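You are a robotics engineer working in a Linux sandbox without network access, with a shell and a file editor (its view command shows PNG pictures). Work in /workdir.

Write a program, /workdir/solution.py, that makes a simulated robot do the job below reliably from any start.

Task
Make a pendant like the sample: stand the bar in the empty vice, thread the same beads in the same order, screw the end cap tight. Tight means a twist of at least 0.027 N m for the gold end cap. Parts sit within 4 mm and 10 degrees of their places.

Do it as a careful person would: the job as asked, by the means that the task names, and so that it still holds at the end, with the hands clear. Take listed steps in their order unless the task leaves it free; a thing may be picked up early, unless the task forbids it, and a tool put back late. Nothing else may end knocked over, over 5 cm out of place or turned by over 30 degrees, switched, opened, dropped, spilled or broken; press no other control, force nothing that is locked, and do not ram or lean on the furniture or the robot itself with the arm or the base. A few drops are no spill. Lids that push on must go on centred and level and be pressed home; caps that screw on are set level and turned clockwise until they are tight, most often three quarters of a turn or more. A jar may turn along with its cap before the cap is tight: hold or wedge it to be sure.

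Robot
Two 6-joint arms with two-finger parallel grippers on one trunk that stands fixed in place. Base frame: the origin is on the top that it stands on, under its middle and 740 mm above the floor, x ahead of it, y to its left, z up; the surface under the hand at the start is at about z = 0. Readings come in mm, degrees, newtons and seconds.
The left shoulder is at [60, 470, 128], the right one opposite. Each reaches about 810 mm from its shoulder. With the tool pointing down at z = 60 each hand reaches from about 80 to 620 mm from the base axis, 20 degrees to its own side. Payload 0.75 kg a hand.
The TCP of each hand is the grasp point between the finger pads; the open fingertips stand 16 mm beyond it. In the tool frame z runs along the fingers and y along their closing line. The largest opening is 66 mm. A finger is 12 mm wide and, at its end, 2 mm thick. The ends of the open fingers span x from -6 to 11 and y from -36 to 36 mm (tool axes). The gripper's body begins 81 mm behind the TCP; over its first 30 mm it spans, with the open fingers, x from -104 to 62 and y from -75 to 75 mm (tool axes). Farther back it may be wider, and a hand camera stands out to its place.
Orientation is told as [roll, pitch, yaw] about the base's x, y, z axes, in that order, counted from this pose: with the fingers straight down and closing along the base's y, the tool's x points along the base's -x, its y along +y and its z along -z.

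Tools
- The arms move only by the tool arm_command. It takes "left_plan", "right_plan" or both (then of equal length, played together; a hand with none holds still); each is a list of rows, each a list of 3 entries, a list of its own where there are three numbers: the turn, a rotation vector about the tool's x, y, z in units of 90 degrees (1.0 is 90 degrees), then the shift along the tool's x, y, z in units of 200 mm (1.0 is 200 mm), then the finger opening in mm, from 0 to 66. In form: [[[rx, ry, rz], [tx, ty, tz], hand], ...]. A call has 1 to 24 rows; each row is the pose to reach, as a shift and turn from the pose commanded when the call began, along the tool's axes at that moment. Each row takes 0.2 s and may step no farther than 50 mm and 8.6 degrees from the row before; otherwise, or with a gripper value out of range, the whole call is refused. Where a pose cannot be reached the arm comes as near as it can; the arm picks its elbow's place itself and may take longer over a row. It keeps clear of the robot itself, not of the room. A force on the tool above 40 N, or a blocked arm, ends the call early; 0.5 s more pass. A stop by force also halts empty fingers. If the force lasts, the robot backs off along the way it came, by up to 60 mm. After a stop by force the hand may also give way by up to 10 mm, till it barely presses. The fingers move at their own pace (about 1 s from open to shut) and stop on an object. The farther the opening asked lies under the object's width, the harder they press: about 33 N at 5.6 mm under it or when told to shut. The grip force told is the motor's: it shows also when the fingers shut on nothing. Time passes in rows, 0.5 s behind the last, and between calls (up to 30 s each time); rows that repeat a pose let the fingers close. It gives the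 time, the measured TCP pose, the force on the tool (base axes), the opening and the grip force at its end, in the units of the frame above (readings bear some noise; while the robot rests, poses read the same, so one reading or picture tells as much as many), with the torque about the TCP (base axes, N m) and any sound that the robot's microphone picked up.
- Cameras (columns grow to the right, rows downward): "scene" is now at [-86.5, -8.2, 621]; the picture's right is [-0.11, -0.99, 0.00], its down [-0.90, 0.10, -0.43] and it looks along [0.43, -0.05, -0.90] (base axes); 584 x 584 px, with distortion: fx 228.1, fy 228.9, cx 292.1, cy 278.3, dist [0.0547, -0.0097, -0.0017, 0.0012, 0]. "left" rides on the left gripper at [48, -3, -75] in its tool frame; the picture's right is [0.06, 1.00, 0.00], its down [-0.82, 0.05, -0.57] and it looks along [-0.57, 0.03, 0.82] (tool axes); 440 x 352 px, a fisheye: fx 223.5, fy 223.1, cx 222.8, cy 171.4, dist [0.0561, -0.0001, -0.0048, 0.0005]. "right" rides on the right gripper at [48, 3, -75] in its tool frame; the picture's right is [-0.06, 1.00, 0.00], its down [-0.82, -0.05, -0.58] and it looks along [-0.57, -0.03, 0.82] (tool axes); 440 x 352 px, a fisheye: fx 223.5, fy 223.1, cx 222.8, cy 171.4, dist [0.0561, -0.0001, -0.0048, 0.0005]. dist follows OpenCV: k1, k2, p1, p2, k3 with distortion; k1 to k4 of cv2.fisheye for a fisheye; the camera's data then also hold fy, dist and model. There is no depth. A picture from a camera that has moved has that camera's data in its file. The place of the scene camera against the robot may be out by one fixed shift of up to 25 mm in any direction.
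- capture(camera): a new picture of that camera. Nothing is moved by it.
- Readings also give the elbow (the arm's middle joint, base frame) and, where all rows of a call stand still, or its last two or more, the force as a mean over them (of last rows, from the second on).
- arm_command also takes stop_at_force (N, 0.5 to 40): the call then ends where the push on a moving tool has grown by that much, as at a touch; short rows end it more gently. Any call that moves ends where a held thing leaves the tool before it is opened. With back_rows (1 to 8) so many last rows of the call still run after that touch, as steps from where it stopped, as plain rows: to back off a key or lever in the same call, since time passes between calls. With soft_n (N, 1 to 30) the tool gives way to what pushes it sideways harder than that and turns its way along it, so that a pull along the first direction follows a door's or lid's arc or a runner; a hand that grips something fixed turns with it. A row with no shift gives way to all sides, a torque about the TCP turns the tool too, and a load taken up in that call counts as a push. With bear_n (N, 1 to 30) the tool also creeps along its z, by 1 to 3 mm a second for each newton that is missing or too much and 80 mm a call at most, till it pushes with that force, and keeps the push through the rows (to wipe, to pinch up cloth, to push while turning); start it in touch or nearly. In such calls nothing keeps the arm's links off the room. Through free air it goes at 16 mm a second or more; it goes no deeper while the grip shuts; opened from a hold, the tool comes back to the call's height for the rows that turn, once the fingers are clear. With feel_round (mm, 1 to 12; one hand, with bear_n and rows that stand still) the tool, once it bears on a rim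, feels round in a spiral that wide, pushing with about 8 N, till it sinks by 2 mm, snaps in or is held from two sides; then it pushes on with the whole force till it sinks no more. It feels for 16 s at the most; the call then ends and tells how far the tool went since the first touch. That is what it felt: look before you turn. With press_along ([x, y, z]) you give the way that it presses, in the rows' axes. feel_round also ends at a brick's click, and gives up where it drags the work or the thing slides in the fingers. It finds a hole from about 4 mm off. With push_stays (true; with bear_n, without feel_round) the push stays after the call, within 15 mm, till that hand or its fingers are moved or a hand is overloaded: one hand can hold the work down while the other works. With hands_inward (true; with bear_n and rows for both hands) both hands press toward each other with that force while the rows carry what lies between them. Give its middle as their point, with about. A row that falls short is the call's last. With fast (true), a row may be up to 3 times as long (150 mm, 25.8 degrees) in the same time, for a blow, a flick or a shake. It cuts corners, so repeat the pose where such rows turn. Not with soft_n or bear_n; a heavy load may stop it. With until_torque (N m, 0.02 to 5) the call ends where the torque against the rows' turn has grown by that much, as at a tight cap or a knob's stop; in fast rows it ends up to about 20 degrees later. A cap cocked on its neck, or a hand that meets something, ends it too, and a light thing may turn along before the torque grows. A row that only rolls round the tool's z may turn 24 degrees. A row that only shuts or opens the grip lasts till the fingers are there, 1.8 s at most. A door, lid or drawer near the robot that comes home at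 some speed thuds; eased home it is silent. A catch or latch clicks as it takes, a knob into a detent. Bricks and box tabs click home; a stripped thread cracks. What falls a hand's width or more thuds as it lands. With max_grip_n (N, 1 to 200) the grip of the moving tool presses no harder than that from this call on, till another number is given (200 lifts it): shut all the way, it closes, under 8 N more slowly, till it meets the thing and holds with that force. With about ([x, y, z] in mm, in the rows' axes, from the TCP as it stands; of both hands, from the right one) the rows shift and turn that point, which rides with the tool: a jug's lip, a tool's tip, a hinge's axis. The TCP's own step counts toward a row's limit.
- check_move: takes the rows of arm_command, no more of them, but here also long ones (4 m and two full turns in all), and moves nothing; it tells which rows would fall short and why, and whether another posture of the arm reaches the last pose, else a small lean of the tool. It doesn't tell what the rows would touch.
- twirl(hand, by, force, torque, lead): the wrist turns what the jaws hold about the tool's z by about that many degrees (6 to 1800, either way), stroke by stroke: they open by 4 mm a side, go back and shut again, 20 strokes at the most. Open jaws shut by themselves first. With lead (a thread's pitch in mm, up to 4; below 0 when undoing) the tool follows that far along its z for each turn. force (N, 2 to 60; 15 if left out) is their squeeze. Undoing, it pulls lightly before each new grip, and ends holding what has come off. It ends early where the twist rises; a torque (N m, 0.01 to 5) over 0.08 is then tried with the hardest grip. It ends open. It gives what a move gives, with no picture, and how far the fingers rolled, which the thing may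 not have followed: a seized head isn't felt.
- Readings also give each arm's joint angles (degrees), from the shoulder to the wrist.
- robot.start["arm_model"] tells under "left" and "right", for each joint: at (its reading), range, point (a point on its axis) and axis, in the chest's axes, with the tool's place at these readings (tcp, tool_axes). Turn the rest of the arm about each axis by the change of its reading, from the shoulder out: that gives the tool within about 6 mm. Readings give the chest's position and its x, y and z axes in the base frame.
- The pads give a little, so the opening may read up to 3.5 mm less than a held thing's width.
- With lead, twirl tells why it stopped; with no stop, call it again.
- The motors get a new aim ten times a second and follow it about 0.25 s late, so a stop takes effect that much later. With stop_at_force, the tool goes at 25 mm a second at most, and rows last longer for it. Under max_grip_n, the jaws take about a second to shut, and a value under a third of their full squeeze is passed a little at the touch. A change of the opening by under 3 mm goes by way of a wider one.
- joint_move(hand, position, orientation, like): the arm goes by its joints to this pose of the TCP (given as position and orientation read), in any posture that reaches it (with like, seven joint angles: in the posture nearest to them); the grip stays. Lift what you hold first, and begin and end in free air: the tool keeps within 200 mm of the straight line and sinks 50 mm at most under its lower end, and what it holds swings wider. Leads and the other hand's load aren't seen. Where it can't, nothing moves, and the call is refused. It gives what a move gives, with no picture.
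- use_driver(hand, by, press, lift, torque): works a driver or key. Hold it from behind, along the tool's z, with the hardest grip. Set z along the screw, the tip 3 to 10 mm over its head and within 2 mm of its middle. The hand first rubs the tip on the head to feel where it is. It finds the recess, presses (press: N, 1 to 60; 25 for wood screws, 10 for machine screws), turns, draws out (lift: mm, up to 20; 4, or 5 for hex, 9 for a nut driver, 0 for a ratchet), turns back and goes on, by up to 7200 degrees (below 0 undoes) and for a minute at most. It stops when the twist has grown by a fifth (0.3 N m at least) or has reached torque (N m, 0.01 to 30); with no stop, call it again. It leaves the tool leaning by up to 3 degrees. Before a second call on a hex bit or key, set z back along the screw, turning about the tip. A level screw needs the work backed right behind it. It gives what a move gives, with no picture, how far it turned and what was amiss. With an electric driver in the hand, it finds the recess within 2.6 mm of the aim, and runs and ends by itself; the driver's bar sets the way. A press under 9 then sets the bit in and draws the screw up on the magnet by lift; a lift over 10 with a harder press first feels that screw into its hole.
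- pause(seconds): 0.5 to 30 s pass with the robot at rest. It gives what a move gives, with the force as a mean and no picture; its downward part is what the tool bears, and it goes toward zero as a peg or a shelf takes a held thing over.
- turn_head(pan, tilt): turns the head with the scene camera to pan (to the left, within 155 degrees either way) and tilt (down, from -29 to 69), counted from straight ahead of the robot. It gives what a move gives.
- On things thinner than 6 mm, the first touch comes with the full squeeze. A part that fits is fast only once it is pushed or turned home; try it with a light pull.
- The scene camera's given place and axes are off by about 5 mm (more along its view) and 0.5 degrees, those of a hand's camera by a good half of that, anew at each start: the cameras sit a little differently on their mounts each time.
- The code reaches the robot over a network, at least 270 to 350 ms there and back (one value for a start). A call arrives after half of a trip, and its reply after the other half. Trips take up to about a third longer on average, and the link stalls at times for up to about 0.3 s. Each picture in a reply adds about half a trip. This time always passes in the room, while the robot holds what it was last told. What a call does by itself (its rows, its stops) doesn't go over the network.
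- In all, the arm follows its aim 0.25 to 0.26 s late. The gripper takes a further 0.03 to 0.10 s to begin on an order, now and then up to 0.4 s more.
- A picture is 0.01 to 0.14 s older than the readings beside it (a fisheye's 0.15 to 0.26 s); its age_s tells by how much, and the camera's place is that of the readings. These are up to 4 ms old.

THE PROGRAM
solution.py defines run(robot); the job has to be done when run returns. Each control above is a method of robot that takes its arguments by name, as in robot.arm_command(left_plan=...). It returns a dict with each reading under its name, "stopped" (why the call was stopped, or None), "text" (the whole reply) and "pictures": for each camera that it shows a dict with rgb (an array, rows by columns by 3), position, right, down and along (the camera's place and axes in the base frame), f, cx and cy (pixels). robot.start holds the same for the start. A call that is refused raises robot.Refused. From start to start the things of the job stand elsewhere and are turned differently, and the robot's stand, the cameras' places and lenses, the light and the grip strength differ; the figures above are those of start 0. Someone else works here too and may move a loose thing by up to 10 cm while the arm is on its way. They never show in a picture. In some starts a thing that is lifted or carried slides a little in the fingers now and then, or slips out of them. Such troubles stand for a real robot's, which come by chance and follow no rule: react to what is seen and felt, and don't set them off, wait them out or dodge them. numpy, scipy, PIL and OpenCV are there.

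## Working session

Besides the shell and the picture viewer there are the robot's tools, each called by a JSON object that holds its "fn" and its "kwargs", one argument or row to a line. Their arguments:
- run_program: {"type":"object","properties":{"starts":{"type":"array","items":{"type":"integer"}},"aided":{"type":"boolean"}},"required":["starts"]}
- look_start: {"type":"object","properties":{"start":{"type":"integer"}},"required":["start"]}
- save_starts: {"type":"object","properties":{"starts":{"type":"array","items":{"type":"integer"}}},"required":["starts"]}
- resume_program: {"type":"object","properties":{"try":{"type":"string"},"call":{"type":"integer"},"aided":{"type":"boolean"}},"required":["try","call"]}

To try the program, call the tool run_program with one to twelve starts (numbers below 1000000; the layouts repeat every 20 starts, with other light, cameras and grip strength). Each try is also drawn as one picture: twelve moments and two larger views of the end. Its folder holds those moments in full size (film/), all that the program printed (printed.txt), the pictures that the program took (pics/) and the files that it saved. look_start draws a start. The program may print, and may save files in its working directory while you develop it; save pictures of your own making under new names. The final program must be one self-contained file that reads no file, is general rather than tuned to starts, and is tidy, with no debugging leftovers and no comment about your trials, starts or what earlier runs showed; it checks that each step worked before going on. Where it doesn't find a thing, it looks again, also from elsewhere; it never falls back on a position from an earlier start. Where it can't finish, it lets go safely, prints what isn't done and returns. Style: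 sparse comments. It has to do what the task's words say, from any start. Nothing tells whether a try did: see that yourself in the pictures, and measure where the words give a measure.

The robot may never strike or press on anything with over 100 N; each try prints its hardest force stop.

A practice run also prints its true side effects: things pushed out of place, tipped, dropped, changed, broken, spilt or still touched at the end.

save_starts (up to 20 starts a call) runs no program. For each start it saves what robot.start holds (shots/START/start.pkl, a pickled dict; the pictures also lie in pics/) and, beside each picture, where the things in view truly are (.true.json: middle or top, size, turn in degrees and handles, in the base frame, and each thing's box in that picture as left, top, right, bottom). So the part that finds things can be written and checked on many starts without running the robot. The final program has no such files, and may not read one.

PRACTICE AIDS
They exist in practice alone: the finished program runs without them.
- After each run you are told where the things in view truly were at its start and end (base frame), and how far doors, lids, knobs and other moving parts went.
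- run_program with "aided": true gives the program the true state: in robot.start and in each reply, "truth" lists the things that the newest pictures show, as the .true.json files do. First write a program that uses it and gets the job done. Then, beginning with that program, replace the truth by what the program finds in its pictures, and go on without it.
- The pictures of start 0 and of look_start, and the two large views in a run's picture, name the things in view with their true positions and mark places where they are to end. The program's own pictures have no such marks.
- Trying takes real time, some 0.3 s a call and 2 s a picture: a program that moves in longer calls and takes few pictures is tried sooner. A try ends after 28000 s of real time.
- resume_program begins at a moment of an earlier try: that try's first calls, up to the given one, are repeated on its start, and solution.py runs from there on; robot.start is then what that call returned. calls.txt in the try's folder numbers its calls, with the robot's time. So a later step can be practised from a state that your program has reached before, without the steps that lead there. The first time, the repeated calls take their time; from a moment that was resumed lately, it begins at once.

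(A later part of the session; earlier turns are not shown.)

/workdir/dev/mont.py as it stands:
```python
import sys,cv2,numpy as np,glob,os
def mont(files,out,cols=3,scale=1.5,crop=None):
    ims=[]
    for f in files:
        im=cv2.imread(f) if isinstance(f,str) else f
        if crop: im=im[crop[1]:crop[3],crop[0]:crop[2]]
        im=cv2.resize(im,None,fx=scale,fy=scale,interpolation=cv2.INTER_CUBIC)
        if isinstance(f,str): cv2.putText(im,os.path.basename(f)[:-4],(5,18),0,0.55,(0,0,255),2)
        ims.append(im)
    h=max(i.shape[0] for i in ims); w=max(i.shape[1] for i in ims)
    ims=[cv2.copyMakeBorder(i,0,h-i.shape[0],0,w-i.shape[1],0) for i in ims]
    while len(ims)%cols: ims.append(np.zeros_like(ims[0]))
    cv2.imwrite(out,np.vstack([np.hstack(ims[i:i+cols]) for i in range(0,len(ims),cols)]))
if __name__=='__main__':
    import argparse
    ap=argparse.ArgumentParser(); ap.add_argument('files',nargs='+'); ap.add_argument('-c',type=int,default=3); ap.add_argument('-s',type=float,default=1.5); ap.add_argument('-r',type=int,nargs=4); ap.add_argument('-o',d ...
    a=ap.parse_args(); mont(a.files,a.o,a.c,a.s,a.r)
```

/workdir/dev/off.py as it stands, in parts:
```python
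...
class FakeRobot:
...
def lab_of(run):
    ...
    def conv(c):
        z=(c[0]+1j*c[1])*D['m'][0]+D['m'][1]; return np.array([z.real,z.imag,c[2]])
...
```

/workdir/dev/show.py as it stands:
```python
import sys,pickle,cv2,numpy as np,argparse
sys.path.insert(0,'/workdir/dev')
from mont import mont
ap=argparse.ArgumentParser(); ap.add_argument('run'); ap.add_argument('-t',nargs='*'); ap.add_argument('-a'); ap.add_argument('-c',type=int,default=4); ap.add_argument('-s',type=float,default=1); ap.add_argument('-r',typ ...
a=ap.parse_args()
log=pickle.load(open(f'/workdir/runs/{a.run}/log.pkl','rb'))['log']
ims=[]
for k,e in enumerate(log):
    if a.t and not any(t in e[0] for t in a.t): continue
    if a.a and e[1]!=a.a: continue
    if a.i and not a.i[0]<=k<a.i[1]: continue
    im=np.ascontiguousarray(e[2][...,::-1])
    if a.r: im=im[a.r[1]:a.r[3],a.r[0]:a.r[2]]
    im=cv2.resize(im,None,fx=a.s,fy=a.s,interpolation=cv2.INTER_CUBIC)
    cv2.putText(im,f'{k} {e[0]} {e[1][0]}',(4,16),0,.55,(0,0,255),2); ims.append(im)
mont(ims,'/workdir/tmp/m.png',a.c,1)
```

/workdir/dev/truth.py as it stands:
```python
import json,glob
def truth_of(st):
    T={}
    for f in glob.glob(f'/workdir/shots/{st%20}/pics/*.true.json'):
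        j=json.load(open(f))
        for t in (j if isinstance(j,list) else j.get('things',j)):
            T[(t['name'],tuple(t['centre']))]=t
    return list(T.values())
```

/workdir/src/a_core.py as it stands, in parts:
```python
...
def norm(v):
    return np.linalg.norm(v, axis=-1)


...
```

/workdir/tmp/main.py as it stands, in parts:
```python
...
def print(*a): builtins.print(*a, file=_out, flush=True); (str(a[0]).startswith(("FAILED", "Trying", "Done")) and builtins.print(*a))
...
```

{"fn": "run_program", "kwargs": {
  "starts": [116,98,136,156],
  "aided": true
}}

```text
start 116: the program ran to its end; ended at 1279 s after 761 calls; force stops 0; side effects: none; picture: runs/040_start116/film.png
truly, at the start (base frame, mm): bead vice middle [97.0, -336.0, 18.0], turned -109.0 degrees; pendant bar middle [198.0, -43.0, 57.0], turned -180.0 degrees; silver spacer bead middle [361.0, -97.0, 4.0], turned -64.0 degrees; teal drum bead middle [324.0, -209.0, 6.0], turned -154.0 degrees; purple drum bead middle [381.0, -244.0, 6.0], turned 133.0 degrees; orange drum bead middle [303.0, -142.0, 6.0], turned 144.0 degrees; blue drum bead middle [13.0, -150.0, 6.0], turned -106.0 degrees; silver spacer bead middle [286.0, 117.0, 4.0], turned -63.0 degrees; gold end cap middle [223.0, 158.0, 6.0], turned -9.0 degrees; pink drum bead middle [159.0, -276.0, 18.0], turned 90.0 degrees; green drum bead middle [111.0, -232.0, 18.0], turned 90.0 degrees
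truly, at the end (base frame, mm): bead vice middle [136.0, -341.0, 12.0], turned -118.0 degrees; teal drum bead middle [136.0, -341.0, 43.0], turned -152.0 degrees; purple drum bead middle [136.0, -341.0, 54.0], turned 157.0 degrees; orange drum bead middle [137.0, -341.0, 65.0], turned 129.0 degrees; blue drum bead middle [136.0, -341.0, 76.0], turned 160.0 degrees; silver spacer bead middle [136.0, -341.0, 86.0], turned -76.0 degrees; gold end cap middle [137.0, -341.0, 97.0], turned -23.0 degrees; pink drum bead middle [159.0, -276.0, 18.0], turned 90.0 degrees; green drum bead middle [111.0, -232.0, 18.0], turned 90.0 degrees; beading board middle [158.0, -116.0, 13.0], turned 90.0 degrees
Done: the cap took a twist of 0.073 N m.

start 98: the program ran to its end; ended at 1158 s after 690 calls; force stops 0; side effects: none; picture: runs/040_start98/film.png
truly, at the start (base frame, mm): bead vice middle [124.0, 182.0, 24.0], turned 85.0 degrees; pendant bar middle [191.0, 200.0, 57.0], turned 179.0 degrees; silver spacer bead middle [166.0, 258.0, 16.0], turned -145.0 degrees; teal drum bead middle [313.0, 172.0, 6.0], turned -124.0 degrees; purple drum bead middle [269.0, 89.0, 6.0], turned 152.0 degrees; orange drum bead middle [343.0, 84.0, 6.0], turned -137.0 degrees; blue drum bead middle [185.0, -151.0, 6.0], turned 140.0 degrees; silver spacer bead middle [159.0, -88.0, 4.0], turned 0.0 degrees; gold end cap middle [361.0, 319.0, 6.0], turned -158.0 degrees; sample pendant middle [114.0, 264.0, 64.0], turned 89.0 degrees; beading board middle [149.0, 128.0, 13.0], turned 89.0 degrees; folded purple t-shirt middle [204.0, -823.0, 31.0], turned 91.0 degrees
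truly, at the end (base frame, mm): bead vice middle [124.0, 181.0, 24.0], turned 74.0 degrees; pendant bar middle [123.0, 180.0, 66.0], turned -107.0 degrees; silver spacer bead middle [123.0, 181.0, 98.0], turned 96.0 degrees; teal drum bead middle [123.0, 181.0, 55.0], turned 174.0 degrees; purple drum bead middle [123.0, 181.0, 66.0], turned 75.0 degrees; orange drum bead middle [123.0, 181.0, 77.0], turned 151.0 degrees; blue drum bead middle [123.0, 181.0, 88.0], turned 61.0 degrees; silver spacer bead middle [123.0, 180.0, 46.0], turned -44.0 degrees; gold end cap middle [123.0, 181.0, 109.0], turned 100.0 degrees; sample pendant middle [114.0, 264.0, 64.0], turned 89.0 degrees; beading board middle [149.0, 128.0, 13.0], turned 89.0 degrees
Done: the cap took a twist of 0.103 N m.

start 136: the program ran to its end; ended at 1838 s after 1085 calls; force stops 0; side effects: none; picture: runs/040_start136/film.png
truly, at the start (base frame, mm): bead vice middle [97.0, -336.0, 18.0], turned -109.0 degrees; pendant bar middle [198.0, -43.0, 57.0], turned -180.0 degrees; silver spacer bead middle [361.0, -97.0, 4.0], turned -64.0 degrees; teal drum bead middle [324.0, -209.0, 6.0], turned -154.0 degrees; purple drum bead middle [381.0, -244.0, 6.0], turned 133.0 degrees; orange drum bead middle [303.0, -142.0, 6.0], turned 144.0 degrees; blue drum bead middle [13.0, -150.0, 6.0], turned -106.0 degrees; silver spacer bead middle [286.0, 117.0, 4.0], turned -63.0 degrees; gold end cap middle [223.0, 158.0, 6.0], turned -9.0 degrees; pink drum bead middle [159.0, -276.0, 18.0], turned 90.0 degrees; green drum bead middle [111.0, -232.0, 18.0], turned 90.0 degrees
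truly, at the end (base frame, mm): bead vice middle [137.0, -341.0, 12.0], turned -125.0 degrees; silver spacer bead middle [137.0, -341.0, 86.0], turned -72.0 degrees; teal drum bead middle [137.0, -340.0, 43.0], turned -160.0 degrees; purple drum bead middle [137.0, -340.0, 54.0], turned 151.0 degrees; orange drum bead middle [137.0, -341.0, 65.0], turned 123.0 degrees; blue drum bead middle [137.0, -341.0, 76.0], turned 153.0 degrees; gold end cap middle [137.0, -341.0, 97.0], turned 146.0 degrees; pink drum bead middle [159.0, -276.0, 18.0], turned 90.0 degrees; green drum bead middle [111.0, -232.0, 18.0], turned 90.0 degrees; beading board middle [158.0, -116.0, 13.0], turned 90.0 degrees
Trying again: the cap is not on the rod
Done: the cap took a twist of 0.047 N m.

start 156: the program ran to its end; ended at 1572 s after 929 calls; force stops 0; side effects: none; picture: runs/040_start156/film.png
truly, at the start (base frame, mm): bead vice middle [97.0, -336.0, 18.0], turned -109.0 degrees; pendant bar middle [198.0, -43.0, 57.0], turned -180.0 degrees; silver spacer bead middle [361.0, -97.0, 4.0], turned -64.0 degrees; teal drum bead middle [324.0, -209.0, 6.0], turned -154.0 degrees; purple drum bead middle [381.0, -244.0, 6.0], turned 133.0 degrees; orange drum bead middle [303.0, -142.0, 6.0], turned 144.0 degrees; blue drum bead middle [13.0, -150.0, 6.0], turned -106.0 degrees; silver spacer bead middle [286.0, 117.0, 4.0], turned -63.0 degrees; gold end cap middle [223.0, 158.0, 6.0], turned -9.0 degrees; pink drum bead middle [159.0, -276.0, 18.0], turned 90.0 degrees; green drum bead middle [111.0, -232.0, 18.0], turned 90.0 degrees; beading board middle [158.0, -116.0, 13.0], turned 90.0 degrees
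truly, at the end (base frame, mm): bead vice middle [140.0, -340.0, 12.0], turned -124.0 degrees; teal drum bead middle [141.0, -339.0, 43.0], turned -159.0 degrees; purple drum bead middle [141.0, -339.0, 54.0], turned 147.0 degrees; orange drum bead middle [141.0, -340.0, 65.0], turned 124.0 degrees; blue drum bead middle [141.0, -340.0, 76.0], turned 153.0 degrees; silver spacer bead middle [141.0, -340.0, 86.0], turned -118.0 degrees; gold end cap middle [141.0, -340.0, 97.0], turned -30.0 degrees; pink drum bead middle [159.0, -276.0, 18.0], turned 90.0 degrees; green drum bead middle [111.0, -232.0, 18.0], turned 90.0 degrees; beading board middle [158.0, -116.0, 13.0], turned 90.0 degrees
Trying again: the silver part sits askew in the fingers
Trying again: the silver part sits askew in the fingers
Done: the cap took a twist of 0.099 N m.
```

```bash
cd /workdir; for r in 040_start116 040_start136 040_start156; do echo == $r; grep -vE "grip|followed|examine|  down" runs/$r/out.txt | cut -c1-250 ; done
```

```text
== 040_start116
parts [('orange', 199), ('silver', 191), ('silver', 174), ('gold', 158), ('teal', 149), ('purple', 99), ('green', 99), ('pink', 99), ('blue', 74)] vice [  94.95 -338.22   29.65   71.76   13.7    -0.19]
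sample 2.41 [ 0.2 -3.4  0. ]
sample 1.88 [ 0.4 -1.   0. ]
The sample, from the vice up: silver, teal, purple, orange, blue, silver
vice 17 [  94.68 -338.44   29.59   71.15   13.35    0.83] [  95 -337   18] y-109 t12
vice 18 [ 133.96 -343.11   23.85   72.66    0.      0.  ] [ 134 -344   12] y-109 t0
bar plan right 90 lean 20
vice 21 [ 134.08 -342.79   23.73   72.88    0.      0.  ] [ 134 -344   12] y-109 t0
  seen 23 [12.82  0.3  39.17] swivel 19 twist 2 1.6 yaw -108 [ 126 -333   81] y-107 t16 [ 134.1 -342.8   23.7   72.9]
  peck 91 -7.5 [ 5.3 -8.8  0.8] 3.5>3.7 3.1>3.1 1.9>2.1 0.7>0.5 -0.7>-0.7 -1.9>-0.8 -3.1>-0.8
  seen 25 [12.94  0.3  38.22] swivel 16 twist 1 1.6 yaw -107 [ 126 -333   80] y-108 t16 [ 134.5 -343.9   23.4   71.4]
  peck 112 0 [ 3.5 -0.7  3.3] 2.4>2.7 1.2>1.4 0.0>-0.5 -1.7>-1.7 -2.9>-2.6 -4.1>-2.9 -5.3>-3.3
    push [ 7.  -0.5  5. ]
    push [ 9.1 -0.1  4.6]
    push [ 8.7 -0.1  8.9]
    push [ 8.7 -0.1 11.1]
    push [ 9.4 -0.1 12.2]
  slide 0.0 [ 134 -344   53] y-109 t1
stations {'right': (0, 60)}
  rod 29 [-3.3  0.8 72. ] 0.87 [ 133 -343   54] y-109 t3
  peck 35 [-0.1  0. ] IN  5.0 rod [-3.3  0.7 73. ] 1.0 load [ 3.8  0.6 13.1] | 76.0>75.9 74.6>74.0 72.7>72.3 71.0>71.1 69.8>69.5 68.2>68.0
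  off_rod 36 0.5 [ 4.   0.6 13.1]
  threaded True 0.78 [0.2 0.1 0. ] [ 135 -343   34] y-52 t0 [284 116   4] y-63 t0
  peck 46 [ 1.2 -0.1] IN  5.3 rod [ 0.2 -0.3 73. ] 1.0 load [ 2.8  0.4 12.3] | 76.0>76.0 75.1>74.5 73.2>72.5 71.2>70.5 69.2>68.6 67.3>67.7
  off_rod 47 0.6 [ 2.7  0.4 12.3]
  threaded True 1.69 [-0.1 -0.2  0. ] [ 134 -343   44] y-141 t0
  peck 57 [ 2.3 -0.2] out 0.9 rod [ 0.3 -0.2 73.5] 0.8 load [ 2.7  0.4 11.9] | 75.3>74.9 73.6>73.6 72.3>73.5 72.2>72.9 71.6>72.8 71.5>72.6
  peck 60 [ 0.9 -0.5] IN  5.6 rod [-0.1 -0.2 73.5] 0.9 load [ 2.5  0.4 11.9] | 76.5>75.8 75.2>75.2 73.9>73.1 71.8>70.8 69.5>69.9 68.6>67.9
  off_rod 61 0.4 [ 2.4  0.4 11.9]
  threaded True 2.1 [-0.1 -0.2  0. ] [ 134 -343   55] y171 t0
  peck 71 [ 0.1 -0.1] IN  4.9 rod [-0.2 -0.1 73. ] 0.5 load [ 3.3  0.2 12.1] | 76.0>75.9 74.5>74.8 73.5>73.1 71.8>71.1 69.8>70.0 68.7>68.1
  off_rod 72 1.2 [ 3.1  0.5 12.1]
  threaded True 1.87 [ 0.6 -0.8  0. ] [ 135 -344   66] y143 t0
  peck 82 [0.9 0.5] IN  5.8 rod [ 0.3 -0.3 73. ] 0.6 load [ 2.1  0.4 12.7] | 74.9>74.4 73.1>73.0 71.7>71.8 70.5>70.2 68.9>68.8 67.5>67.2
  off_rod 83 1.4 [ 1.9  0.4 12.7]
  threaded True 2.17 [0.2 0.2 0. ] [ 135 -343   77] y173 t0
  peck 95 [1.3 0.6] out 0.9 rod [ 0.3 -0.5 74. ] 0.6 load [ 2.4  0.5 13.6] | 77.0>77.0 75.7>75.2 73.9>74.0 72.7>73.2 71.9>73.1 71.8>73.1
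  peck 98 [ 0.9 -0. ] IN  4.5 rod [-0.3 -0.4 73.5] 0.7 load [ 2.4  0.5 13.6] | 76.5>76.0 74.7>75.4 74.1>73.4 72.1>72.2 70.9>70.5 69.2>69.0
  off_rod 99 1.3 [ 2.4  0.5 13.6]
  threaded True 1.76 [ 0.  -0.1  0. ] [ 135 -343   86] y-63 t0
  caught True [ 133 -340  102] y-13 t2
  peck 113 [0.5 0.3] IN  3.1 rod [ 0.  -0.3 73.5] 0.7 load [0.4 0.2 9.9] | 71.8>71.5 70.2>70.2 68.9>69.9 68.6>70.1 81.0>81.5 76.5>76.9
  stroke 587 -148 [ 133 -343   99] y-13 t0 [ 134 -343   12] y-110 t0
   turn False 0:70.3/-0.10 289:70.3/0.05 [ 133 -341  100] y58 t2 [ 134 -343   12] y-110 t0
  stroke 606 -148 [ 132 -342   99] y59 t1 [ 134 -343   12] y-110 t0
   turn False 289:70.5/-0.12 577:69.3/0.09 [ 134 -339   99] y130 t3 [ 134 -343   12] y-110 t0
  stroke 621 -148 [ 131 -342   98] y130 t2 [ 134 -343   12] y-110 t0
   turn False 577:70.3/-0.06 867:70.8/0.05 [ 135 -340   98] y-158 t2 [ 134 -343   12] y-110 t0
  stroke 636 -148 [ 134 -343   98] y-158 t0 [ 134 -343   12] y-110 t0
   turn False 867:70.1/-0.09 1157:70.7/0.07 [ 134 -342   98] y-89 t1 [ 134 -343   12] y-110 t0
  stroke 652 -148 [ 134 -343   98] y-89 t0 [ 134 -343   12] y-110 t0
   turn False 1157:70.4/-0.10 1339:69.9/0.13 1347:70.5/0.10 1355:69.9/0.10 1364:69.9/0.09 1371:70.2/0.08 1379:69.4/0.09 1387:69.6/0.09 1395:69.8/0.07 1403:70.2/0.06 1411:70.7/0.13 1419:69.4/0.09 1427:71.3/0.14 1435:70.8/0.16 1443:70.6/0.15 [ 135 -341
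  stroke 691 -148 [ 135 -343   97] y-14 t0 [ 134 -343   12] y-110 t0
   turn True 1443:69.8/-0.04 1450:69.5/0.16 1459:63.1/0.11 [ 135 -342   98] y-23 t0 [ 134 -342   12] y-117 t0
  tighten 747 0.073 turned 1459 [0.18 0.21 0.16 0.2  0.17 0.2  0.15 0.21 0.18 0.2  0.18 0.19 0.19 0.17 0.16 0.18 0.15 0.23 0.19 0.18] 0.11 61.4 [ 135 -342   97] y-26 t0 [ 134 -342   12] y-118 t0
  threaded True 1.7 [ 0.2 -0.1  2. ] [ 135 -342   97] y-23 t0
Done: the cap took a twist of 0.073 N m.
== 040_start136
parts [('silver', 195), ('silver', 169), ('teal', 149), ('orange', 149), ('gold', 131), ('green', 99), ('purple', 99), ('pink', 99), ('blue', 74)] vice [  94.97 -337.83   28.81   71.19   13.35    0.45]
sample 2.44 [ 0.9 -1.2  0. ]
sample 1.68 [ 0.  -0.2  0. ]
The sample, from the vice up: silver, teal, purple, orange, blue, silver
vice 17 [  94.41 -337.65   28.82   71.25   12.91    0.79] [  95 -336   18] y-109 t12
vice 18 [ 134.21 -342.21   23.83   72.62   -0.      0.  ] [ 135 -343   12] y-109 t0
bar plan right 90 lean 20
vice 21 [ 134.16 -341.79   23.65   70.77   -0.      0.  ] [ 135 -343   12] y-109 t0
  seen 23 [12.88  0.   39.42] swivel 18 twist 6 1.4 yaw -115 [ 126 -331   81] y-114 t16 [ 134.2 -341.8   23.7   70.8]
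  peck 90 -7.5 [ 3.3 -8.3  0.6] 3.5>2.7 2.3>1.9 0.7>0.8 -0.5>-0.3 -1.7>-0.6 -2.9>-0.6
  seen 25 [12.67  0.15 38.82] swivel 16 twist 7 1.4 yaw -110 [ 126 -330   80] y-108 t16 [ 134.4 -343.3   23.3   71.4]
  peck 111 0 [ 2.6 -1.2  3.5] 8.0>7.2 3.5>2.0 1.0>0.7 -0.5>-1.2 -2.4>-2.3 -3.6>-3.0 -4.8>-3.5
    push [ 7.  -0.8  5.1]
    push [ 9.1 -0.5  4.4]
    push [ 9.  -0.7  8.2]
    push [ 9.3 -0.6 11.5]
    push [ 9.7 -0.8 12.7]
  slide 0.5 [ 134 -342   53] y-108 t2
stations {'right': (0, 60)}
  rod 29 [-3.6  0.4 72.5] 0.59 [ 133 -341   54] y-108 t3
  peck 37 [ 0.6 -0.3] IN  4.7 rod [-3.5  0.7 72.5] 0.6 load [ 6.6  0.3 13.2] | 75.5>74.4 73.1>72.2 70.9>71.4 70.1>70.6 69.3>69.1 67.8>67.8
  off_rod 38 1.3 [ 7.4  0.4 13.2]
  threaded True 0.67 [ 1.  -0.8  0. ] [358 -96   4] y-64 t0 [ 136 -342   34] y-95 t0
  peck 48 [2.1 0.3] out -3.2 rod [ 0.2 -0.6 73.5] 0.8 load [ 4.2  0.3 12.6] | 76.5>76.7 75.8>76.7 75.4>76.6 75.3>76.7 75.4>76.7
  peck 51 [ 1.7 -0.2] out -0.5 rod [ 0.6 -1.1 72.5] 0.7 load [ 3.   0.2 16.4] | 83.5>84.8 75.5>75.4 75.1>74.3 73.0>73.1 71.8>73.2 71.9>73.0
  peck 54 [ 1.4 -0.2] IN  5.5 rod [ 0.2 -0.6 73.5] 0.7 load [ 3.   0.2 16.4] | 76.5>75.7 75.3>74.9 73.6>73.7 72.4>71.9 70.6>69.4 68.1>68.0
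  off_rod 55 0.5 [ 2.6  0.3 16.4]
  threaded True 1.39 [0.2 0.4 0. ] [ 135 -341   44] y-142 t0
  peck 65 [1.8 0.6] out -1.1 rod [ 0.  -0.6 73. ] 0.5 load [ 3.4  0.3 12.2] | 76.0>76.0 75.8>75.7 74.4>74.6 73.3>74.2 72.9>74.1 72.8>74.1
  peck 68 [ 0.5 -0.1] IN  4.6 rod [ 0.2 -0.3 74. ] 0.7 load [ 2.5  0.1 14. ] | 76.2>75.9 74.6>74.6 73.3>73.1 71.8>71.5 70.2>70.7 69.4>69.4
  off_rod 69 0.3 [ 2.3  0.2 14. ]
  threaded True 1.93 [0.2 0.2 0. ] [ 135 -341   55] y170 t0
  peck 79 [0.4 0.8] out 0.2 rod [-0.1 -0.1 73.5] 0.4 load [ 2.3  0.2 11.8] | 76.5>75.8 75.6>75.6 74.3>73.7 72.4>73.5 72.2>73.3
  peck 82 [ 0.4 -0.4] IN  5.0 rod [ 0.  -0.2 73.5] 0.4 load [ 2.3  0.2 11.8] | 76.5>75.9 74.9>75.1 73.8>73.6 72.3>71.4 70.1>70.6 69.3>68.5
  off_rod 83 0.8 [ 2.7  0.2 11.8]
  threaded True 1.59 [0.6 0.5 0. ] [ 135 -341   66] y142 t0
  peck 93 [ 2.6 -0.4] IN  4.6 rod [ 0.4 -0.2 73.5] 0.3 load [ 3.3  0.2 12.4] | 76.5>76.3 75.0>74.0 72.7>71.9 70.6>69.8 68.5>68.9
  off_rod 94 0.8 [ 3.   0.2 12.4]
  threaded True 1.8 [-0.2  0.5  0. ] [ 134 -341   77] y172 t0
  peck 104 [ 2.8 -0.9] out -0.2 rod [-0.4  0.2 73.5] 0.4 load [ 2.5  0.5 13.2] | 76.5>75.8 74.7>74.8 73.5>73.8 72.5>73.8 72.5>73.7
  peck 107 [ 1.2 -1.3] out -0.4 rod [-0.1  0.4 73.5] 0.3 load [ 2.4  0.5 13.2] | 83.5>84.4 76.5>76.4 75.5>74.8 73.5>73.8 72.5>73.7 72.4>73.9
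  peck 110 [ 2.7 -0.2] out 0.0 rod [ 0.5 -0.2 73.5] 0.5 load [ 2.3  0.5 13.2] | 83.5>84.8 76.5>76.9 75.7>75.3 74.0>73.8 72.5>73.7 72.4>73.5
  peck 113 [0.1 0.1] IN  4.9 rod [-0.5  0.  74. ] 0.4 load [ 2.4  0.5 13.2] | 75.7>75.5 74.2>74.9 73.6>73.1 71.8>72.1 70.8>70.7 69.4>69.1
  off_rod 114 1.1 [ 2.2  0.5 13.2]
  threaded True 1.38 [-0.5  0.8  0. ] [ 135 -341   86] y-52 t1 [ 135 -341   34] y-95 t1
  caught True [ 135 -335   97] y-14 t12
  peck 128 [ 0.3 -1.2] IN  2.1 rod [-0.8  0.7 72. ] 0.3 load [ 2.4  0.3 11.4] | 70.2>70.7 69.4>69.9 68.6>69.7 68.4>69.5 80.4>80.5 75.9>76.4
Trying again: the cap is not on the rod
  threaded False 0.6 [-4.8 -2.1 -1. ] [ 382 -283    6] y-139 t88
sought gold [('green', 99, [109.0, -232.0, 18.0]), ('pink', 99, [158.0, -275.0, 18.0]), ('gold', 48, [380.0, -281.0, 6.0])]
  caught False [ 129 -339  104] y165 t2
  peck 163 [ 0.8 -0. ] out -0.6 rod [-4.2 -0.3 73. ] 0.4 load [ 1.   0.2 10.7] | 73.2>72.4 71.1>70.6 69.3>69.6 68.3>69.5 68.2>69.6 80.6>82.2
  caught False [ 133 -336  104] y164 t0
  peck 168 [ 2.8 -1. ] out -4.3 rod [-3.7  0.2 72. ] 0.4 load [2.5 0.5 7.9] | 75.0>75.4 74.2>75.0 73.7>75.0 73.7>74.9 73.6>74.6 85.6>84.4
  caught True [ 131 -339  103] y164 t2
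  peck 173 [ 1.3 -0.7] IN  3.9 rod [-4.5  0.1 73. ] 0.4 load [ 1.   0.2 11.1] | 70.7>71.4 70.1>69.3 68.0>69.0 67.7>68.8 79.8>81.1 75.3>75.6
  stroke 915 -147 [ 131 -341   99] y164 t1 [ 133 -342   12] y-109 t0
   turn False 0:71.2/-0.09 290:71.9/0.02 [ 132 -338  100] y-126 t3 [ 133 -342   12] y-109 t0
  stroke 933 -147 [ 137 -343   99] y-124 t3 [ 133 -342   12] y-109 t0
   turn False 290:71.2/-0.08 578:72.0/0.06 [ 132 -342   99] y-53 t0 [ 133 -342   12] y-109 t0
  stroke 945 -147 [ 132 -342   99] y-52 t0 [ 133 -342   12] y-109 t0
   turn False 578:71.5/-0.10 866:71.1/0.11 [ 133 -340   98] y21 t1 [ 133 -342   12] y-109 t0
  stroke 956 -147 [ 133 -341   98] y22 t0 [ 133 -342   12] y-109 t0
   turn False 866:71.8/-0.12 1155:71.1/0.08 [ 133 -339   98] y92 t1 [ 133 -342   12] y-109 t0
  stroke 975 -147 [ 133 -341   98] y92 t0 [ 133 -342   12] y-109 t0
   turn False 1155:71.7/-0.08 1340:71.3/0.05 1347:71.2/0.13 1355:71.5/0.11 1363:71.4/0.11 1371:71.3/0.11 1379:71.4/0.13 1387:71.1/0.13 1395:71.6/0.12 1403:71.8/0.10 1412:71.0/0.09 1419:71.6/0.15 1427:72.0/0.12 1435:71.7/0.14 1443:71.3/0.17 [ 133 -340
  stroke 1015 -147 [ 133 -341   97] y166 t0 [ 133 -342   12] y-109 t0
   turn True 1443:71.3/-0.07 1450:68.5/0.09 1458:62.3/0.13 [ 136 -341   98] y151 t1 [ 134 -341   12] y-118 t0
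  tighten 1071 0.047 turned 1458 [0.17 0.01 0.15 0.06 0.18 0.09 0.17 0.15 0.2  0.15 0.11 0.11 0.07 0.2  0.2  0.1  0.2  0.15 0.11 0.18] 0.101 55.6 [ 137 -341   97] y144 t1 [ 135 -341   12] y-125 t0
  threaded True 1.57 [-0.2 -0.6  2. ] [ 135 -341   97] y146 t0
Done: the cap took a twist of 0.047 N m.
== 040_start156
parts [('silver', 191), ('silver', 173), ('gold', 171), ('teal', 149), ('orange', 149), ('green', 124), ('pink', 99), ('purple', 99), ('blue', 99)] vice [  94.72 -339.17   29.99   70.92   13.52    0.06]
sample 2.42 [-0.6 -2.2  0. ]
sample 2.09 [-1.4 -1.   0. ]
The sample, from the vice up: silver, teal, purple, orange, blue, silver
vice 17 [  94.57 -338.7    29.85   69.23   12.82    0.2 ] [  95 -338   18] y-109 t12
vice 18 [ 135.15 -343.15   23.83   67.97   -0.      0.  ] [ 136 -345   12] y-110 t0
bar plan right 90 lean 10
vice 21 [ 135.09 -343.55   23.69   68.33   -0.      0.  ] [ 136 -345   12] y-110 t0
  seen 23 [ 8.33 -0.45 40.19] swivel 9 twist 0 1.2 yaw -112 [ 129 -332   81] y-112 t17 [ 135.1 -343.5   23.7   68.3]
  peck 87 -7.5 [ 5.5 -8.2  1.1] 3.5>2.5 1.6>1.0 -0.2>-0.9 -2.1>-1.0 -3.3>-1.1
  seen 25 [ 8.63  0.15 38.95] swivel 7 twist 3 1.1 yaw -112 [ 127 -333   80] y-111 t16 [ 135.2 -344.3   23.3   70.6]
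  peck 110 0 [ 2.8 -0.2  3.2] 8.0>7.2 3.5>3.2 1.6>1.1 -0.1>-0.4 -1.6>-2.6 -3.8>-3.2
    push [6.7 0.1 4.9]
    push [9.7 0.1 3.5]
    push [ 9.4 -0.6  8.1]
    push [ 9.5 -0.1 10.1]
    push [ 9.9  0.1 12.8]
  slide 1.5 [ 136 -343   53] y-110 t1
stations {'right': (0, 60)}
  rod 29 [ 0.2 -1.  72.5] 0.71 [ 136 -343   54] y-110 t0
  peck 39 [ 0.4 -0. ] IN  4.7 rod [-0.1 -1.  73. ] 0.9 load [ 2.4  0.1 14.3] | 75.0>74.7 73.4>73.4 72.1>71.7 70.4>70.2 68.9>69.3 68.0>68.3
  off_rod 40 0.6 [ 2.2  0.6 14.3]
  threaded True 0.89 [0.2 0.4 0. ] [ 137 -342   34] y-52 t0 [  98 -172   16] y-92 t0
  peck 50 [-0.8 -0.3] IN  4.9 rod [ 0.2 -0.6 73. ] 0.7 load [ 3.1  0.  12.2] | 75.6>75.4 74.1>74.0 72.7>72.9 71.6>71.2 69.9>69.6 68.3>68.1
  off_rod 51 0.4 [ 2.8  0.1 12.2]
  threaded True 1.62 [0.4 0.9 0. ] [ 137 -342   44] y-142 t0
  peck 61 [-1.  -0.4] IN  5.7 rod [-0.2 -0.3 73. ] 0.7 load [ 2.8  0.  12. ] | 74.8>74.3 73.0>72.6 71.3>71.2 69.9>70.2 68.9>69.1 67.8>67.3
  off_rod 62 0.1 [ 2.7  0.1 12. ]
  threaded True 1.84 [0.6 0.5 0. ] [ 137 -342   55] y165 t0
  peck 72 [-0.4 -0.1] IN  5.2 rod [ 0.2 -0.2 73. ] 0.5 load [ 2.7  0.  12.4] | 75.0>74.9 73.6>73.6 72.3>72.3 71.0>70.5 69.2>69.5 68.2>67.8
  off_rod 73 0.9 [ 2.9  0.2 12.4]
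  threaded True 1.74 [0.5 0.  0. ] [ 137 -342   66] y141 t0
  peck 83 [ 0.3 -0.4] IN  4.6 rod [-0.4 -0.3 73.5] 0.4 load [ 1.9  0.  12.7] | 76.5>76.3 75.7>75.0 73.7>73.2 71.9>71.6 70.3>69.7 68.4>68.9
  off_rod 84 1.6 [ 1.1  0.3 12.7]
  threaded True 1.84 [ 0.8 -0.4  0. ] [ 137 -343   77] y171 t0
sought silver [('gold', 172, [221.0, 156.0, 6.0]), ('green', 124, [109.0, -234.0, 18.0]), ('silver', 112, [98.0, -172.0, 16.0]), ('pink', 99, [157.0, -278.0, 18.0])]
  peck 112 [-0.9 -0.3] IN  5.3 rod [ 0.8 -0.2 72.5] 0.4 load [ 1.6 -0.1 14. ] | 74.6>74.7 73.4>73.1 71.8>71.2 69.9>69.8 68.5>68.3 67.0>67.2
Trying again: the silver part sits askew in the fingers
  threaded False 1.0 [ 0.1 -1.6  0. ] 
  peck 123 [ 0.1 -0.2] IN  5.5 rod [-0.2 -0.6 73.5] 0.4 load [ 2.   0.2 15.3] | 76.5>75.4 74.1>74.4 73.1>72.9 71.6>71.2 69.9>69.6 68.3>68.0
Trying again: the silver part sits askew in the fingers
  threaded False 1.1 [ 0.2 -1.5  0. ] 
  peck 134 [ 0.7 -0.8] IN  4.7 rod [-0.2 -0.3 74. ] 0.4 load [ 1.1  0.1 14.2] | 77.0>76.7 76.1>75.7 74.4>74.4 73.1>72.5 71.2>71.0 69.7>69.3
  off_rod 135 0.4 [ 1.3 -0.1 14.2]
  threaded True 1.75 [ 0.4 -0.1  0. ] [ 137 -343   86] y-101 t0
  caught False [ 136 -339  106] y-15 t0
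  peck 149 [ 1.5 -1.1] out -5.8 rod [-0.5 -1.3 71.5] 0.7 load [ 1.4  0.1 11.6] | 73.1>73.5 72.2>73.4 72.1>73.4 72.1>73.2 71.9>73.1 84.1>84.2
  caught True [ 135 -342  104] y-15 t1
  peck 154 [0.8 0. ] IN  3.9 rod [ 1.  -0.2 73. ] 0.7 load [-0.   0.  13.8] | 71.5>71.6 70.3>70.0 68.7>68.6 67.3>68.4 79.3>80.3 74.8>75.6
  stroke 754 -151 [ 137 -344   99] y-14 t0 [ 137 -343   12] y-110 t0
   turn False 0:70.6/-0.07 289:70.3/0.10 [ 137 -342  100] y57 t1 [ 137 -343   12] y-110 t0
  stroke 769 -151 [ 137 -343   99] y59 t0 [ 137 -343   12] y-110 t0
   turn False 289:70.2/-0.10 579:70.3/0.06 [ 137 -340   99] y129 t2 [ 137 -343   12] y-110 t0
  stroke 788 -151 [ 135 -343   99] y130 t1 [ 137 -343   12] y-110 t0
   turn False 579:70.6/-0.13 867:70.6/0.06 [ 137 -340   98] y-157 t2 [ 137 -343   12] y-110 t0
  stroke 801 -151 [ 136 -343   98] y-157 t1 [ 137 -343   12] y-110 t0
   turn False 867:69.9/-0.06 1157:70.3/0.14 [ 137 -341   98] y-87 t2 [ 137 -343   12] y-110 t0
  stroke 814 -151 [ 137 -343   98] y-86 t0 [ 137 -343   12] y-110 t0
   turn False 1157:70.1/-0.07 1340:69.7/0.05 1348:70.3/0.10 1356:70.0/0.16 1363:69.8/0.11 1372:70.4/0.09 1379:70.1/0.14 1388:70.1/0.09 1395:70.2/0.10 1403:70.6/0.13 1411:70.2/0.13 1419:70.5/0.10 1427:68.9/0.12 1435:71.0/0.14 1443:70.1/0.17 [ 137 -341
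  stroke 859 -151 [ 137 -343   97] y-11 t0 [ 137 -343   12] y-110 t0
   turn True 1443:69.9/-0.07 1450:69.5/0.16 1459:63.7/0.14 [ 140 -342   97] y-26 t2 [ 138 -343   12] y-117 t0
  tighten 915 0.099 turned 1459 [0.19 0.21 0.21 0.25 0.22 0.19 0.23 0.23 0.21 0.22 0.16 0.08 0.21 0.21 0.21 0.22 0.23 0.22 0.24 0.2 ] 0.108 57.2 [ 140 -341   97] y-33 t1 [ 138 -342   12] y-123 t0
  threaded True 1.76 [ 0.5 -0.6  3. ] [ 139 -342   97] y-30 t0
Done: the cap took a twist of 0.099 N m.
```

```bash
cd /workdir; python dev/show.py 040_start136 -i 120 130 -c 5 -s 1.7 -r 130 60 330 300; cp tmp/m.png tmp/m1.png; grep -nE "examine|grip |followed|down" runs/040_start136/out.txt | sed -n 20,50p | cut -c1-200; python dev/show.py 040_start156 -i 106 126 -c 7 -s 1.7 -r 160 100 300 260;  grep -nE "examine|grip |followed|down|Trying" runs/040_start156/out.txt | sed -n 14,42p | cut -c1-200
```

```text
65:  down gold [300.  -0.   6.] -1
66:examine 122 r (60, 0, 0, 28.0) gold True [298.1   2.3   6.5] up 1.56 [299   2   6] y-12 t0
67:  grip close/fetch/pick 10.4 33.1
68:  followed 1.1 [-4.23  2.46 -0.29]
74:examine 153 r (30, 0, 0, 28.0) gold True [ 380.  -283.4    6. ] -50 1.72 [ 382 -283    6] y-139 t88
75:examine 155 r (-230, 37, 0, 28.0) gold True [ 381.3 -286.     6. ] -50 1.09 [ 382 -283    6] y-139 t88
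76:  grip close/fetch/pick 10.4 33.1
77:  down gold [ 120. -179.   18.] -31
78:examine 157 r (75, 0, 0, 28.0) gold True [ 120.1 -176.4   18.5] up 2.16 [ 120 -177   18] y180 t0
79:  grip close/fetch/pick 10.6 33.2
80:  followed -0.09999999999999998 [-4.93  2.49 -0.57]
83:  followed -0.09999999999999998 [-4.25  2.55  0.6 ]
86:  followed 1.0 [-3.25  2.71 -0.6 ]
89:  grip close/screw/grip_cap 10.4 23.7
92:  grip close/screw/grip_cap 10.6 22.1
95:  grip close/screw/grip_cap 10.6 23.2
98:  grip close/screw/grip_cap 10.6 22.9
101:  grip close/screw/grip_cap 10.6 22.9
104:  grip close/screw/grip_cap 10.6 23.3
43:  grip thread/fetch/pick 13.2 33.0
47:examine 79 r (135, 0, 0, 28.0) blue True [  10.4 -150.4    5.5] up 3.45 [  11 -152    6] y-106 t0
48:  grip thread/fetch/pick 12.6 32.9
53:examine 108 r (90, 0, 0, 28.0) silver True [  97.6 -170.8   16. ] up 1.63 [  98 -172   16] y-92 t0
54:  grip thread/fetch/pick 9.8 32.5
56:Trying again: the silver part sits askew in the fingers
57:  down silver [386.  -5.   4.] 29
59:examine 119 r (60, 0, 0, 28.0) silver True [381.7   0.5   4. ] up 2.12 [382   0   4] y-129 t0
60:  grip thread/fetch/pick 9.7 33.0
62:Trying again: the silver part sits askew in the fingers
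63:  down silver [384.  -3.   4.] 29
65:examine 130 r (30, 0, 0, 28.0) silver True [381.1   2.2   4. ] up 2.03 [382   2   4] y-137 t0
66:  grip thread/fetch/pick 9.4 33.0
70:examine 141 l (-60, 0, 0, 28.0) gold True [221.1 156.5   6.5] up 1.53 [220 156   6] y-9 t0
71:  grip close/fetch/pick 10.5 33.4
72:  down gold [273.  -4.   6.] 0
73:examine 143 r (60, 0, 0, 28.0) gold True [280.2   1.    6.5] up 1.69 [279  -1   6] y-14 t0
74:  grip close/fetch/pick 10.6 33.2
75:  followed -0.09999999999999998 [-4.94  2.91 -0.4 ]
78:  followed 0.9000000000000001 [-4.02  3.23 -0.39]
81:  grip close/screw/grip_cap 10.5 22.5
84:  grip close/screw/grip_cap 10.6 22.0
87:  grip close/screw/grip_cap 10.6 22.5
90:  grip close/screw/grip_cap 10.6 23.1
93:  grip close/screw/grip_cap 10.6 22.9
96:  grip close/screw/grip_cap 10.6 23.4
```

View /workdir/tmp/m1.png

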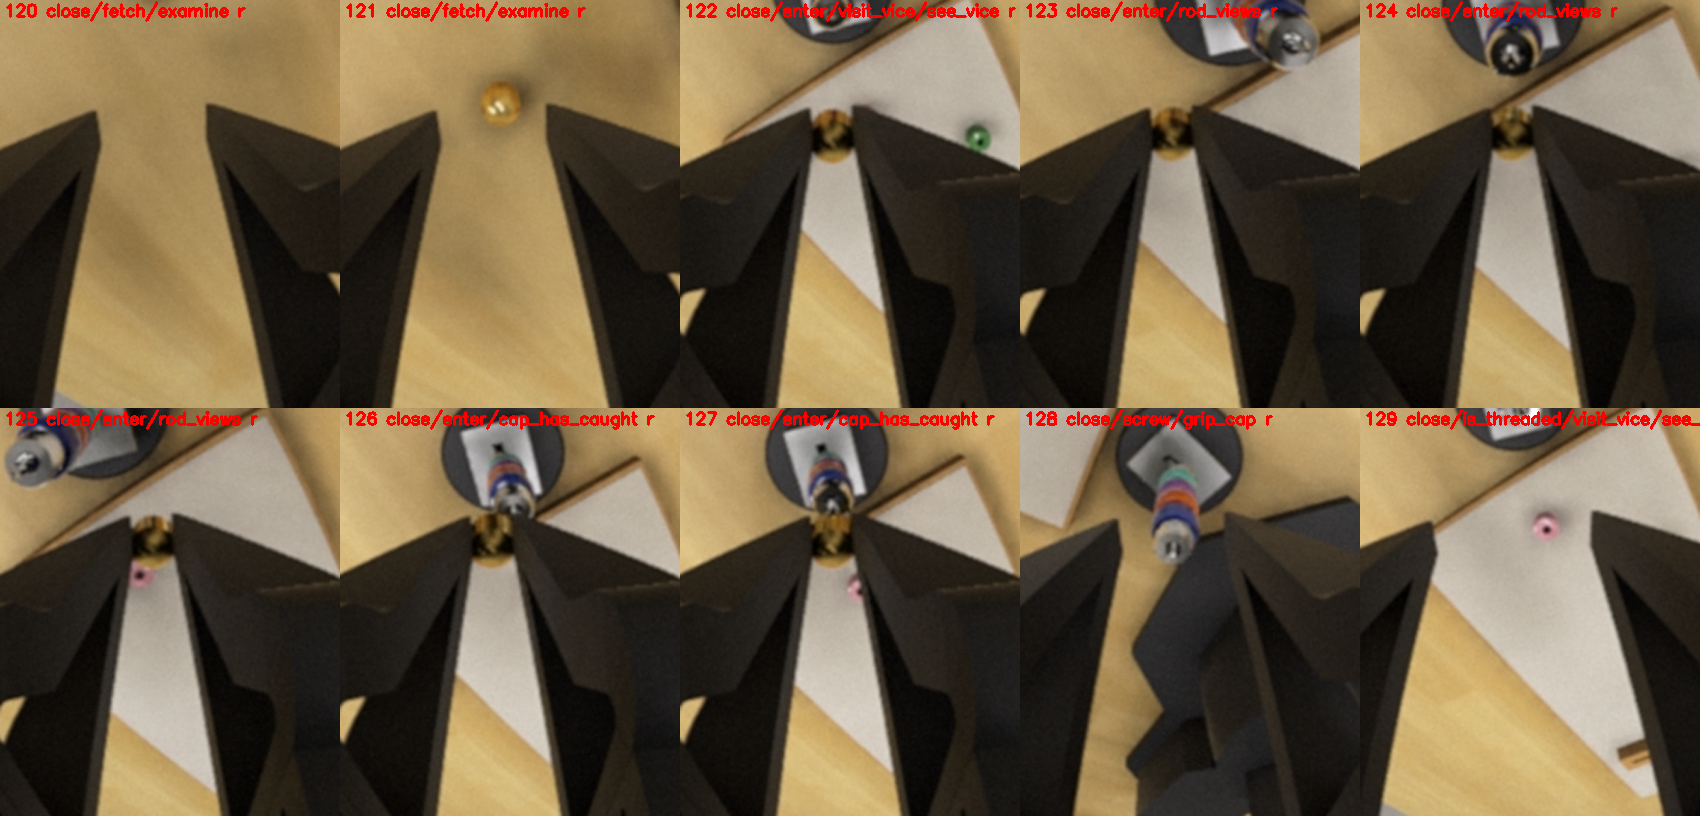

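View /workdir/tmp/m.png

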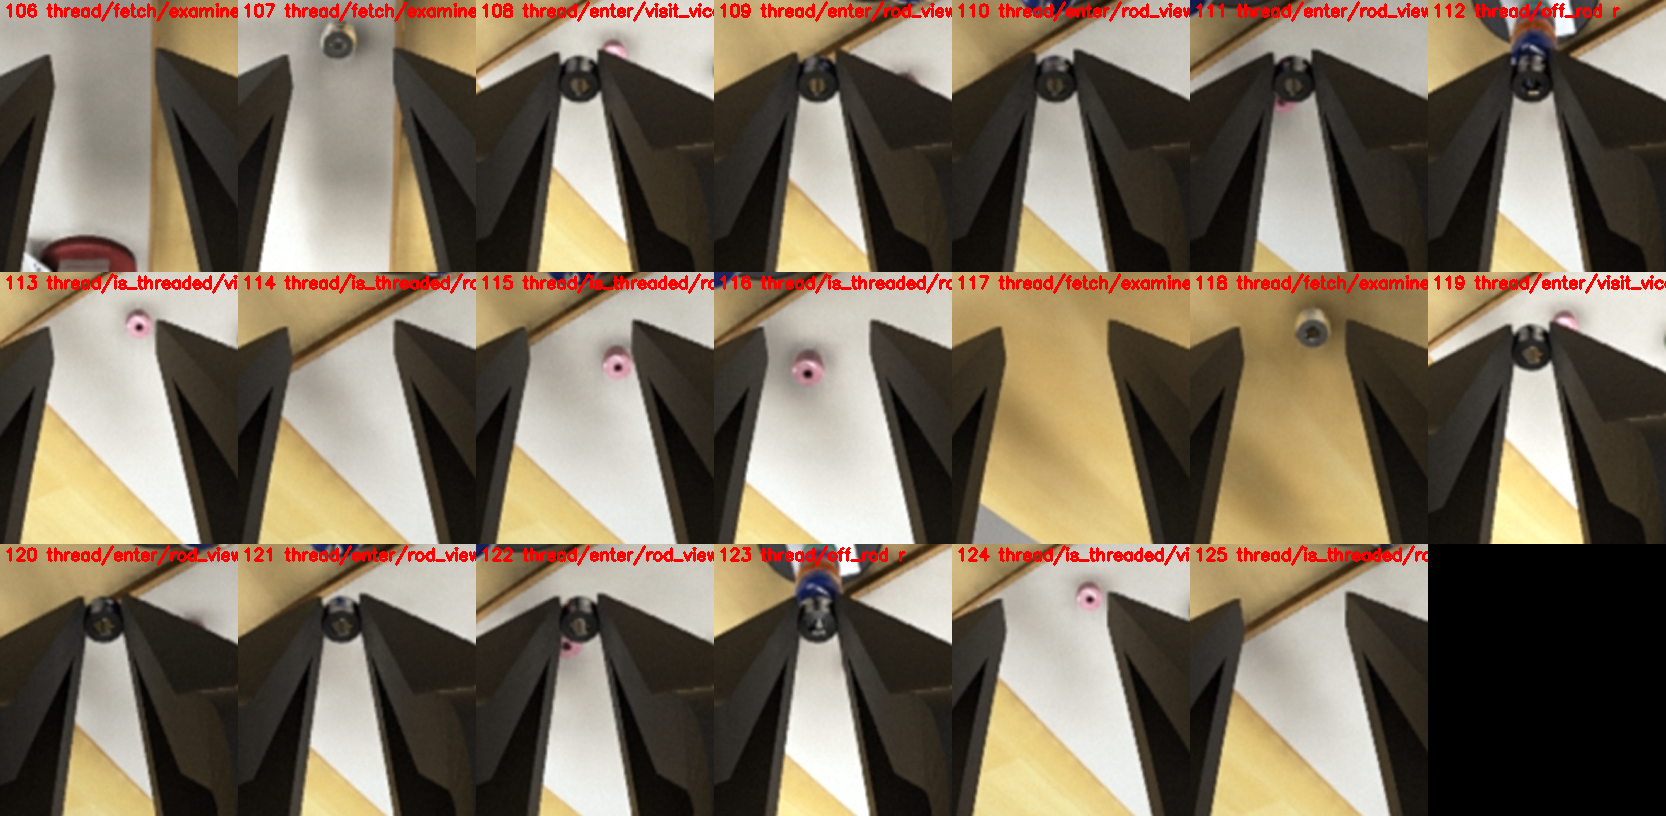

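```bash
cd /workdir; cat > tmp/sl.py <<'E'
import sys; sys.path.insert(0,'/workdir/dev')
from off import *
for f in sorted(glob.glob('/workdir/runs/03[5-9]_*/log.pkl')+glob.glob('/workdir/runs/04*/log.pkl')):
    run=f.split('/')[-2]
    try: arms,views,conv=lab_of(run)
    except Exception as e: continue
    D=pickle.load(open(f,'rb'))
    loads={n['pic']:n for n in D['notes'] or [] if n['what']=='load'}
    seq=[]; last=None
    for k,v in enumerate(views):
        if 5<v.width<16 and ('enter' in v.tag or 'off_rod' in v.tag) and 'caught' not in v.tag:
            p,R=v.tool
            T=[(t,(conv(t['centre'])-p)@R) for t in v.truth if t['name'].endswith(('bead','cap'))]
            T=[(t,l) for t,l in T if norm(l-[2,0,12])<12 and (t['name'].startswith('gold') or 'off_rod' not in v.tag)]
            if not T: continue
            t,l=min(T,key=lambda a:norm(a[1]-[2,0,12]))
            if last is None or k-last>1 and 'see_vice' in v.tag: seq.append([t['name'].split()[0],k,[]])
            seq[-1][2].append((k,l,t['tilt'])); last=k
    print('==',run)
    for kind,k,L in seq:
        ks=[a for a,_,_ in L]; est=[loads[p]['point'] for p in sorted(loads) if ks[0]<p<=ks[-1]+1]
        if len(L)<4 or not est: continue
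        P=np.array([l for _,l,_ in L]); first=P[1:4].mean(0)
        flag=abs(first[2]-est[0][2])>2.2 or np.ptp(P[:,2])>3
        print('  *' if flag else '   ',kind.ljust(7),k,'true',first.round(1),'est',est[0].round(1),'tilt',L[2][2], 'z:',P[:,2].round(0)[:16] if flag else '')
E
python tmp/sl.py > tmp/sl.txt; grep -E "==|\*" tmp/sl.txt; grep -A9 "040_start136" tmp/sl.txt
```

```text
== 035_start62
== 035_start71
== 035_start74
== 035_start76
  * blue    157 true [ 3.4  0.2 15.2] est [ 4.2  0.4 12.7] tilt 180 z: [15. 15. 15. 16.]
== 036_start76
== 037_start76
== 038_start72
== 038_start75
== 038_start77
  * purple  67 true [ 1.7 -0.3 12.4] est [ 2.2  0.4 11.9] tilt 0 z: [13. 12. 13. 13. 10. 11. 10.]
== 038_start78
== 038_start94
== 038_start96
  * blue    82 true [2.8 0.5 9.9] est [ 1.5  0.1 12.5] tilt 1 z: [10. 10. 10. 10.]
== 039_start116
== 039_start79
== 039_start82
== 039_start84
== 039_start97
  * blue    81 true [ 2.  -0.7 10.9] est [ 0.9  0.5 14.5] tilt 0 z: [11. 11. 11. 11. 11. 12. 12. 12. 12. 11. 11. 12. 11. 11. 11. 12.]
== 039_start98
== 040_start116
  * blue    78 true [ 3.   0.1 10.2] est [ 2.1  0.4 12.7] tilt 0 z: [10. 10. 10. 10.]
== 040_start136
  * gold    122 true [ 0.1 -0.1 15.5] est [ 2.4  0.3 11.4] tilt 0 z: [14. 16. 15. 16.]
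== 040_start156
  * blue    79 true [ 2.6 -0.5  9.9] est [ 1.9  0.  12.7] tilt 1 z: [10. 10. 10. 10.]
  * silver  108 true [ 1.8 -0.4 11.5] est [ 1.6 -0.1 14. ] tilt 1 z: [12. 12. 11. 12.]
== 040_start98
== 040_start136
    silver  33 true [ 6.5  0.1 11.8] est [ 6.6  0.3 13.2] tilt 1 z: 
    teal    44 true [ 2.7  0.1 14.7] est [ 4.2  0.3 12.6] tilt 0 z: 
    purple  61 true [ 2.6  0.1 12.9] est [ 3.4  0.3 12.2] tilt 0 z: 
    orange  75 true [ 2.5  0.1 11.8] est [ 2.3  0.2 11.8] tilt 0 z: 
    blue    89 true [ 3.4  0.3 11.1] est [ 3.3  0.2 12.4] tilt 1 z: 
    silver  100 true [ 1.5 -0.1 13.4] est [ 2.5  0.5 13.2] tilt 0 z: 
  * gold    122 true [ 0.1 -0.1 15.5] est [ 2.4  0.3 11.4] tilt 0 z: [14. 16. 15. 16.]
    gold    157 true [ 1.4 -0.2  9.6] est [ 1.   0.2 10.7] tilt 0 z: 
== 040_start156
```

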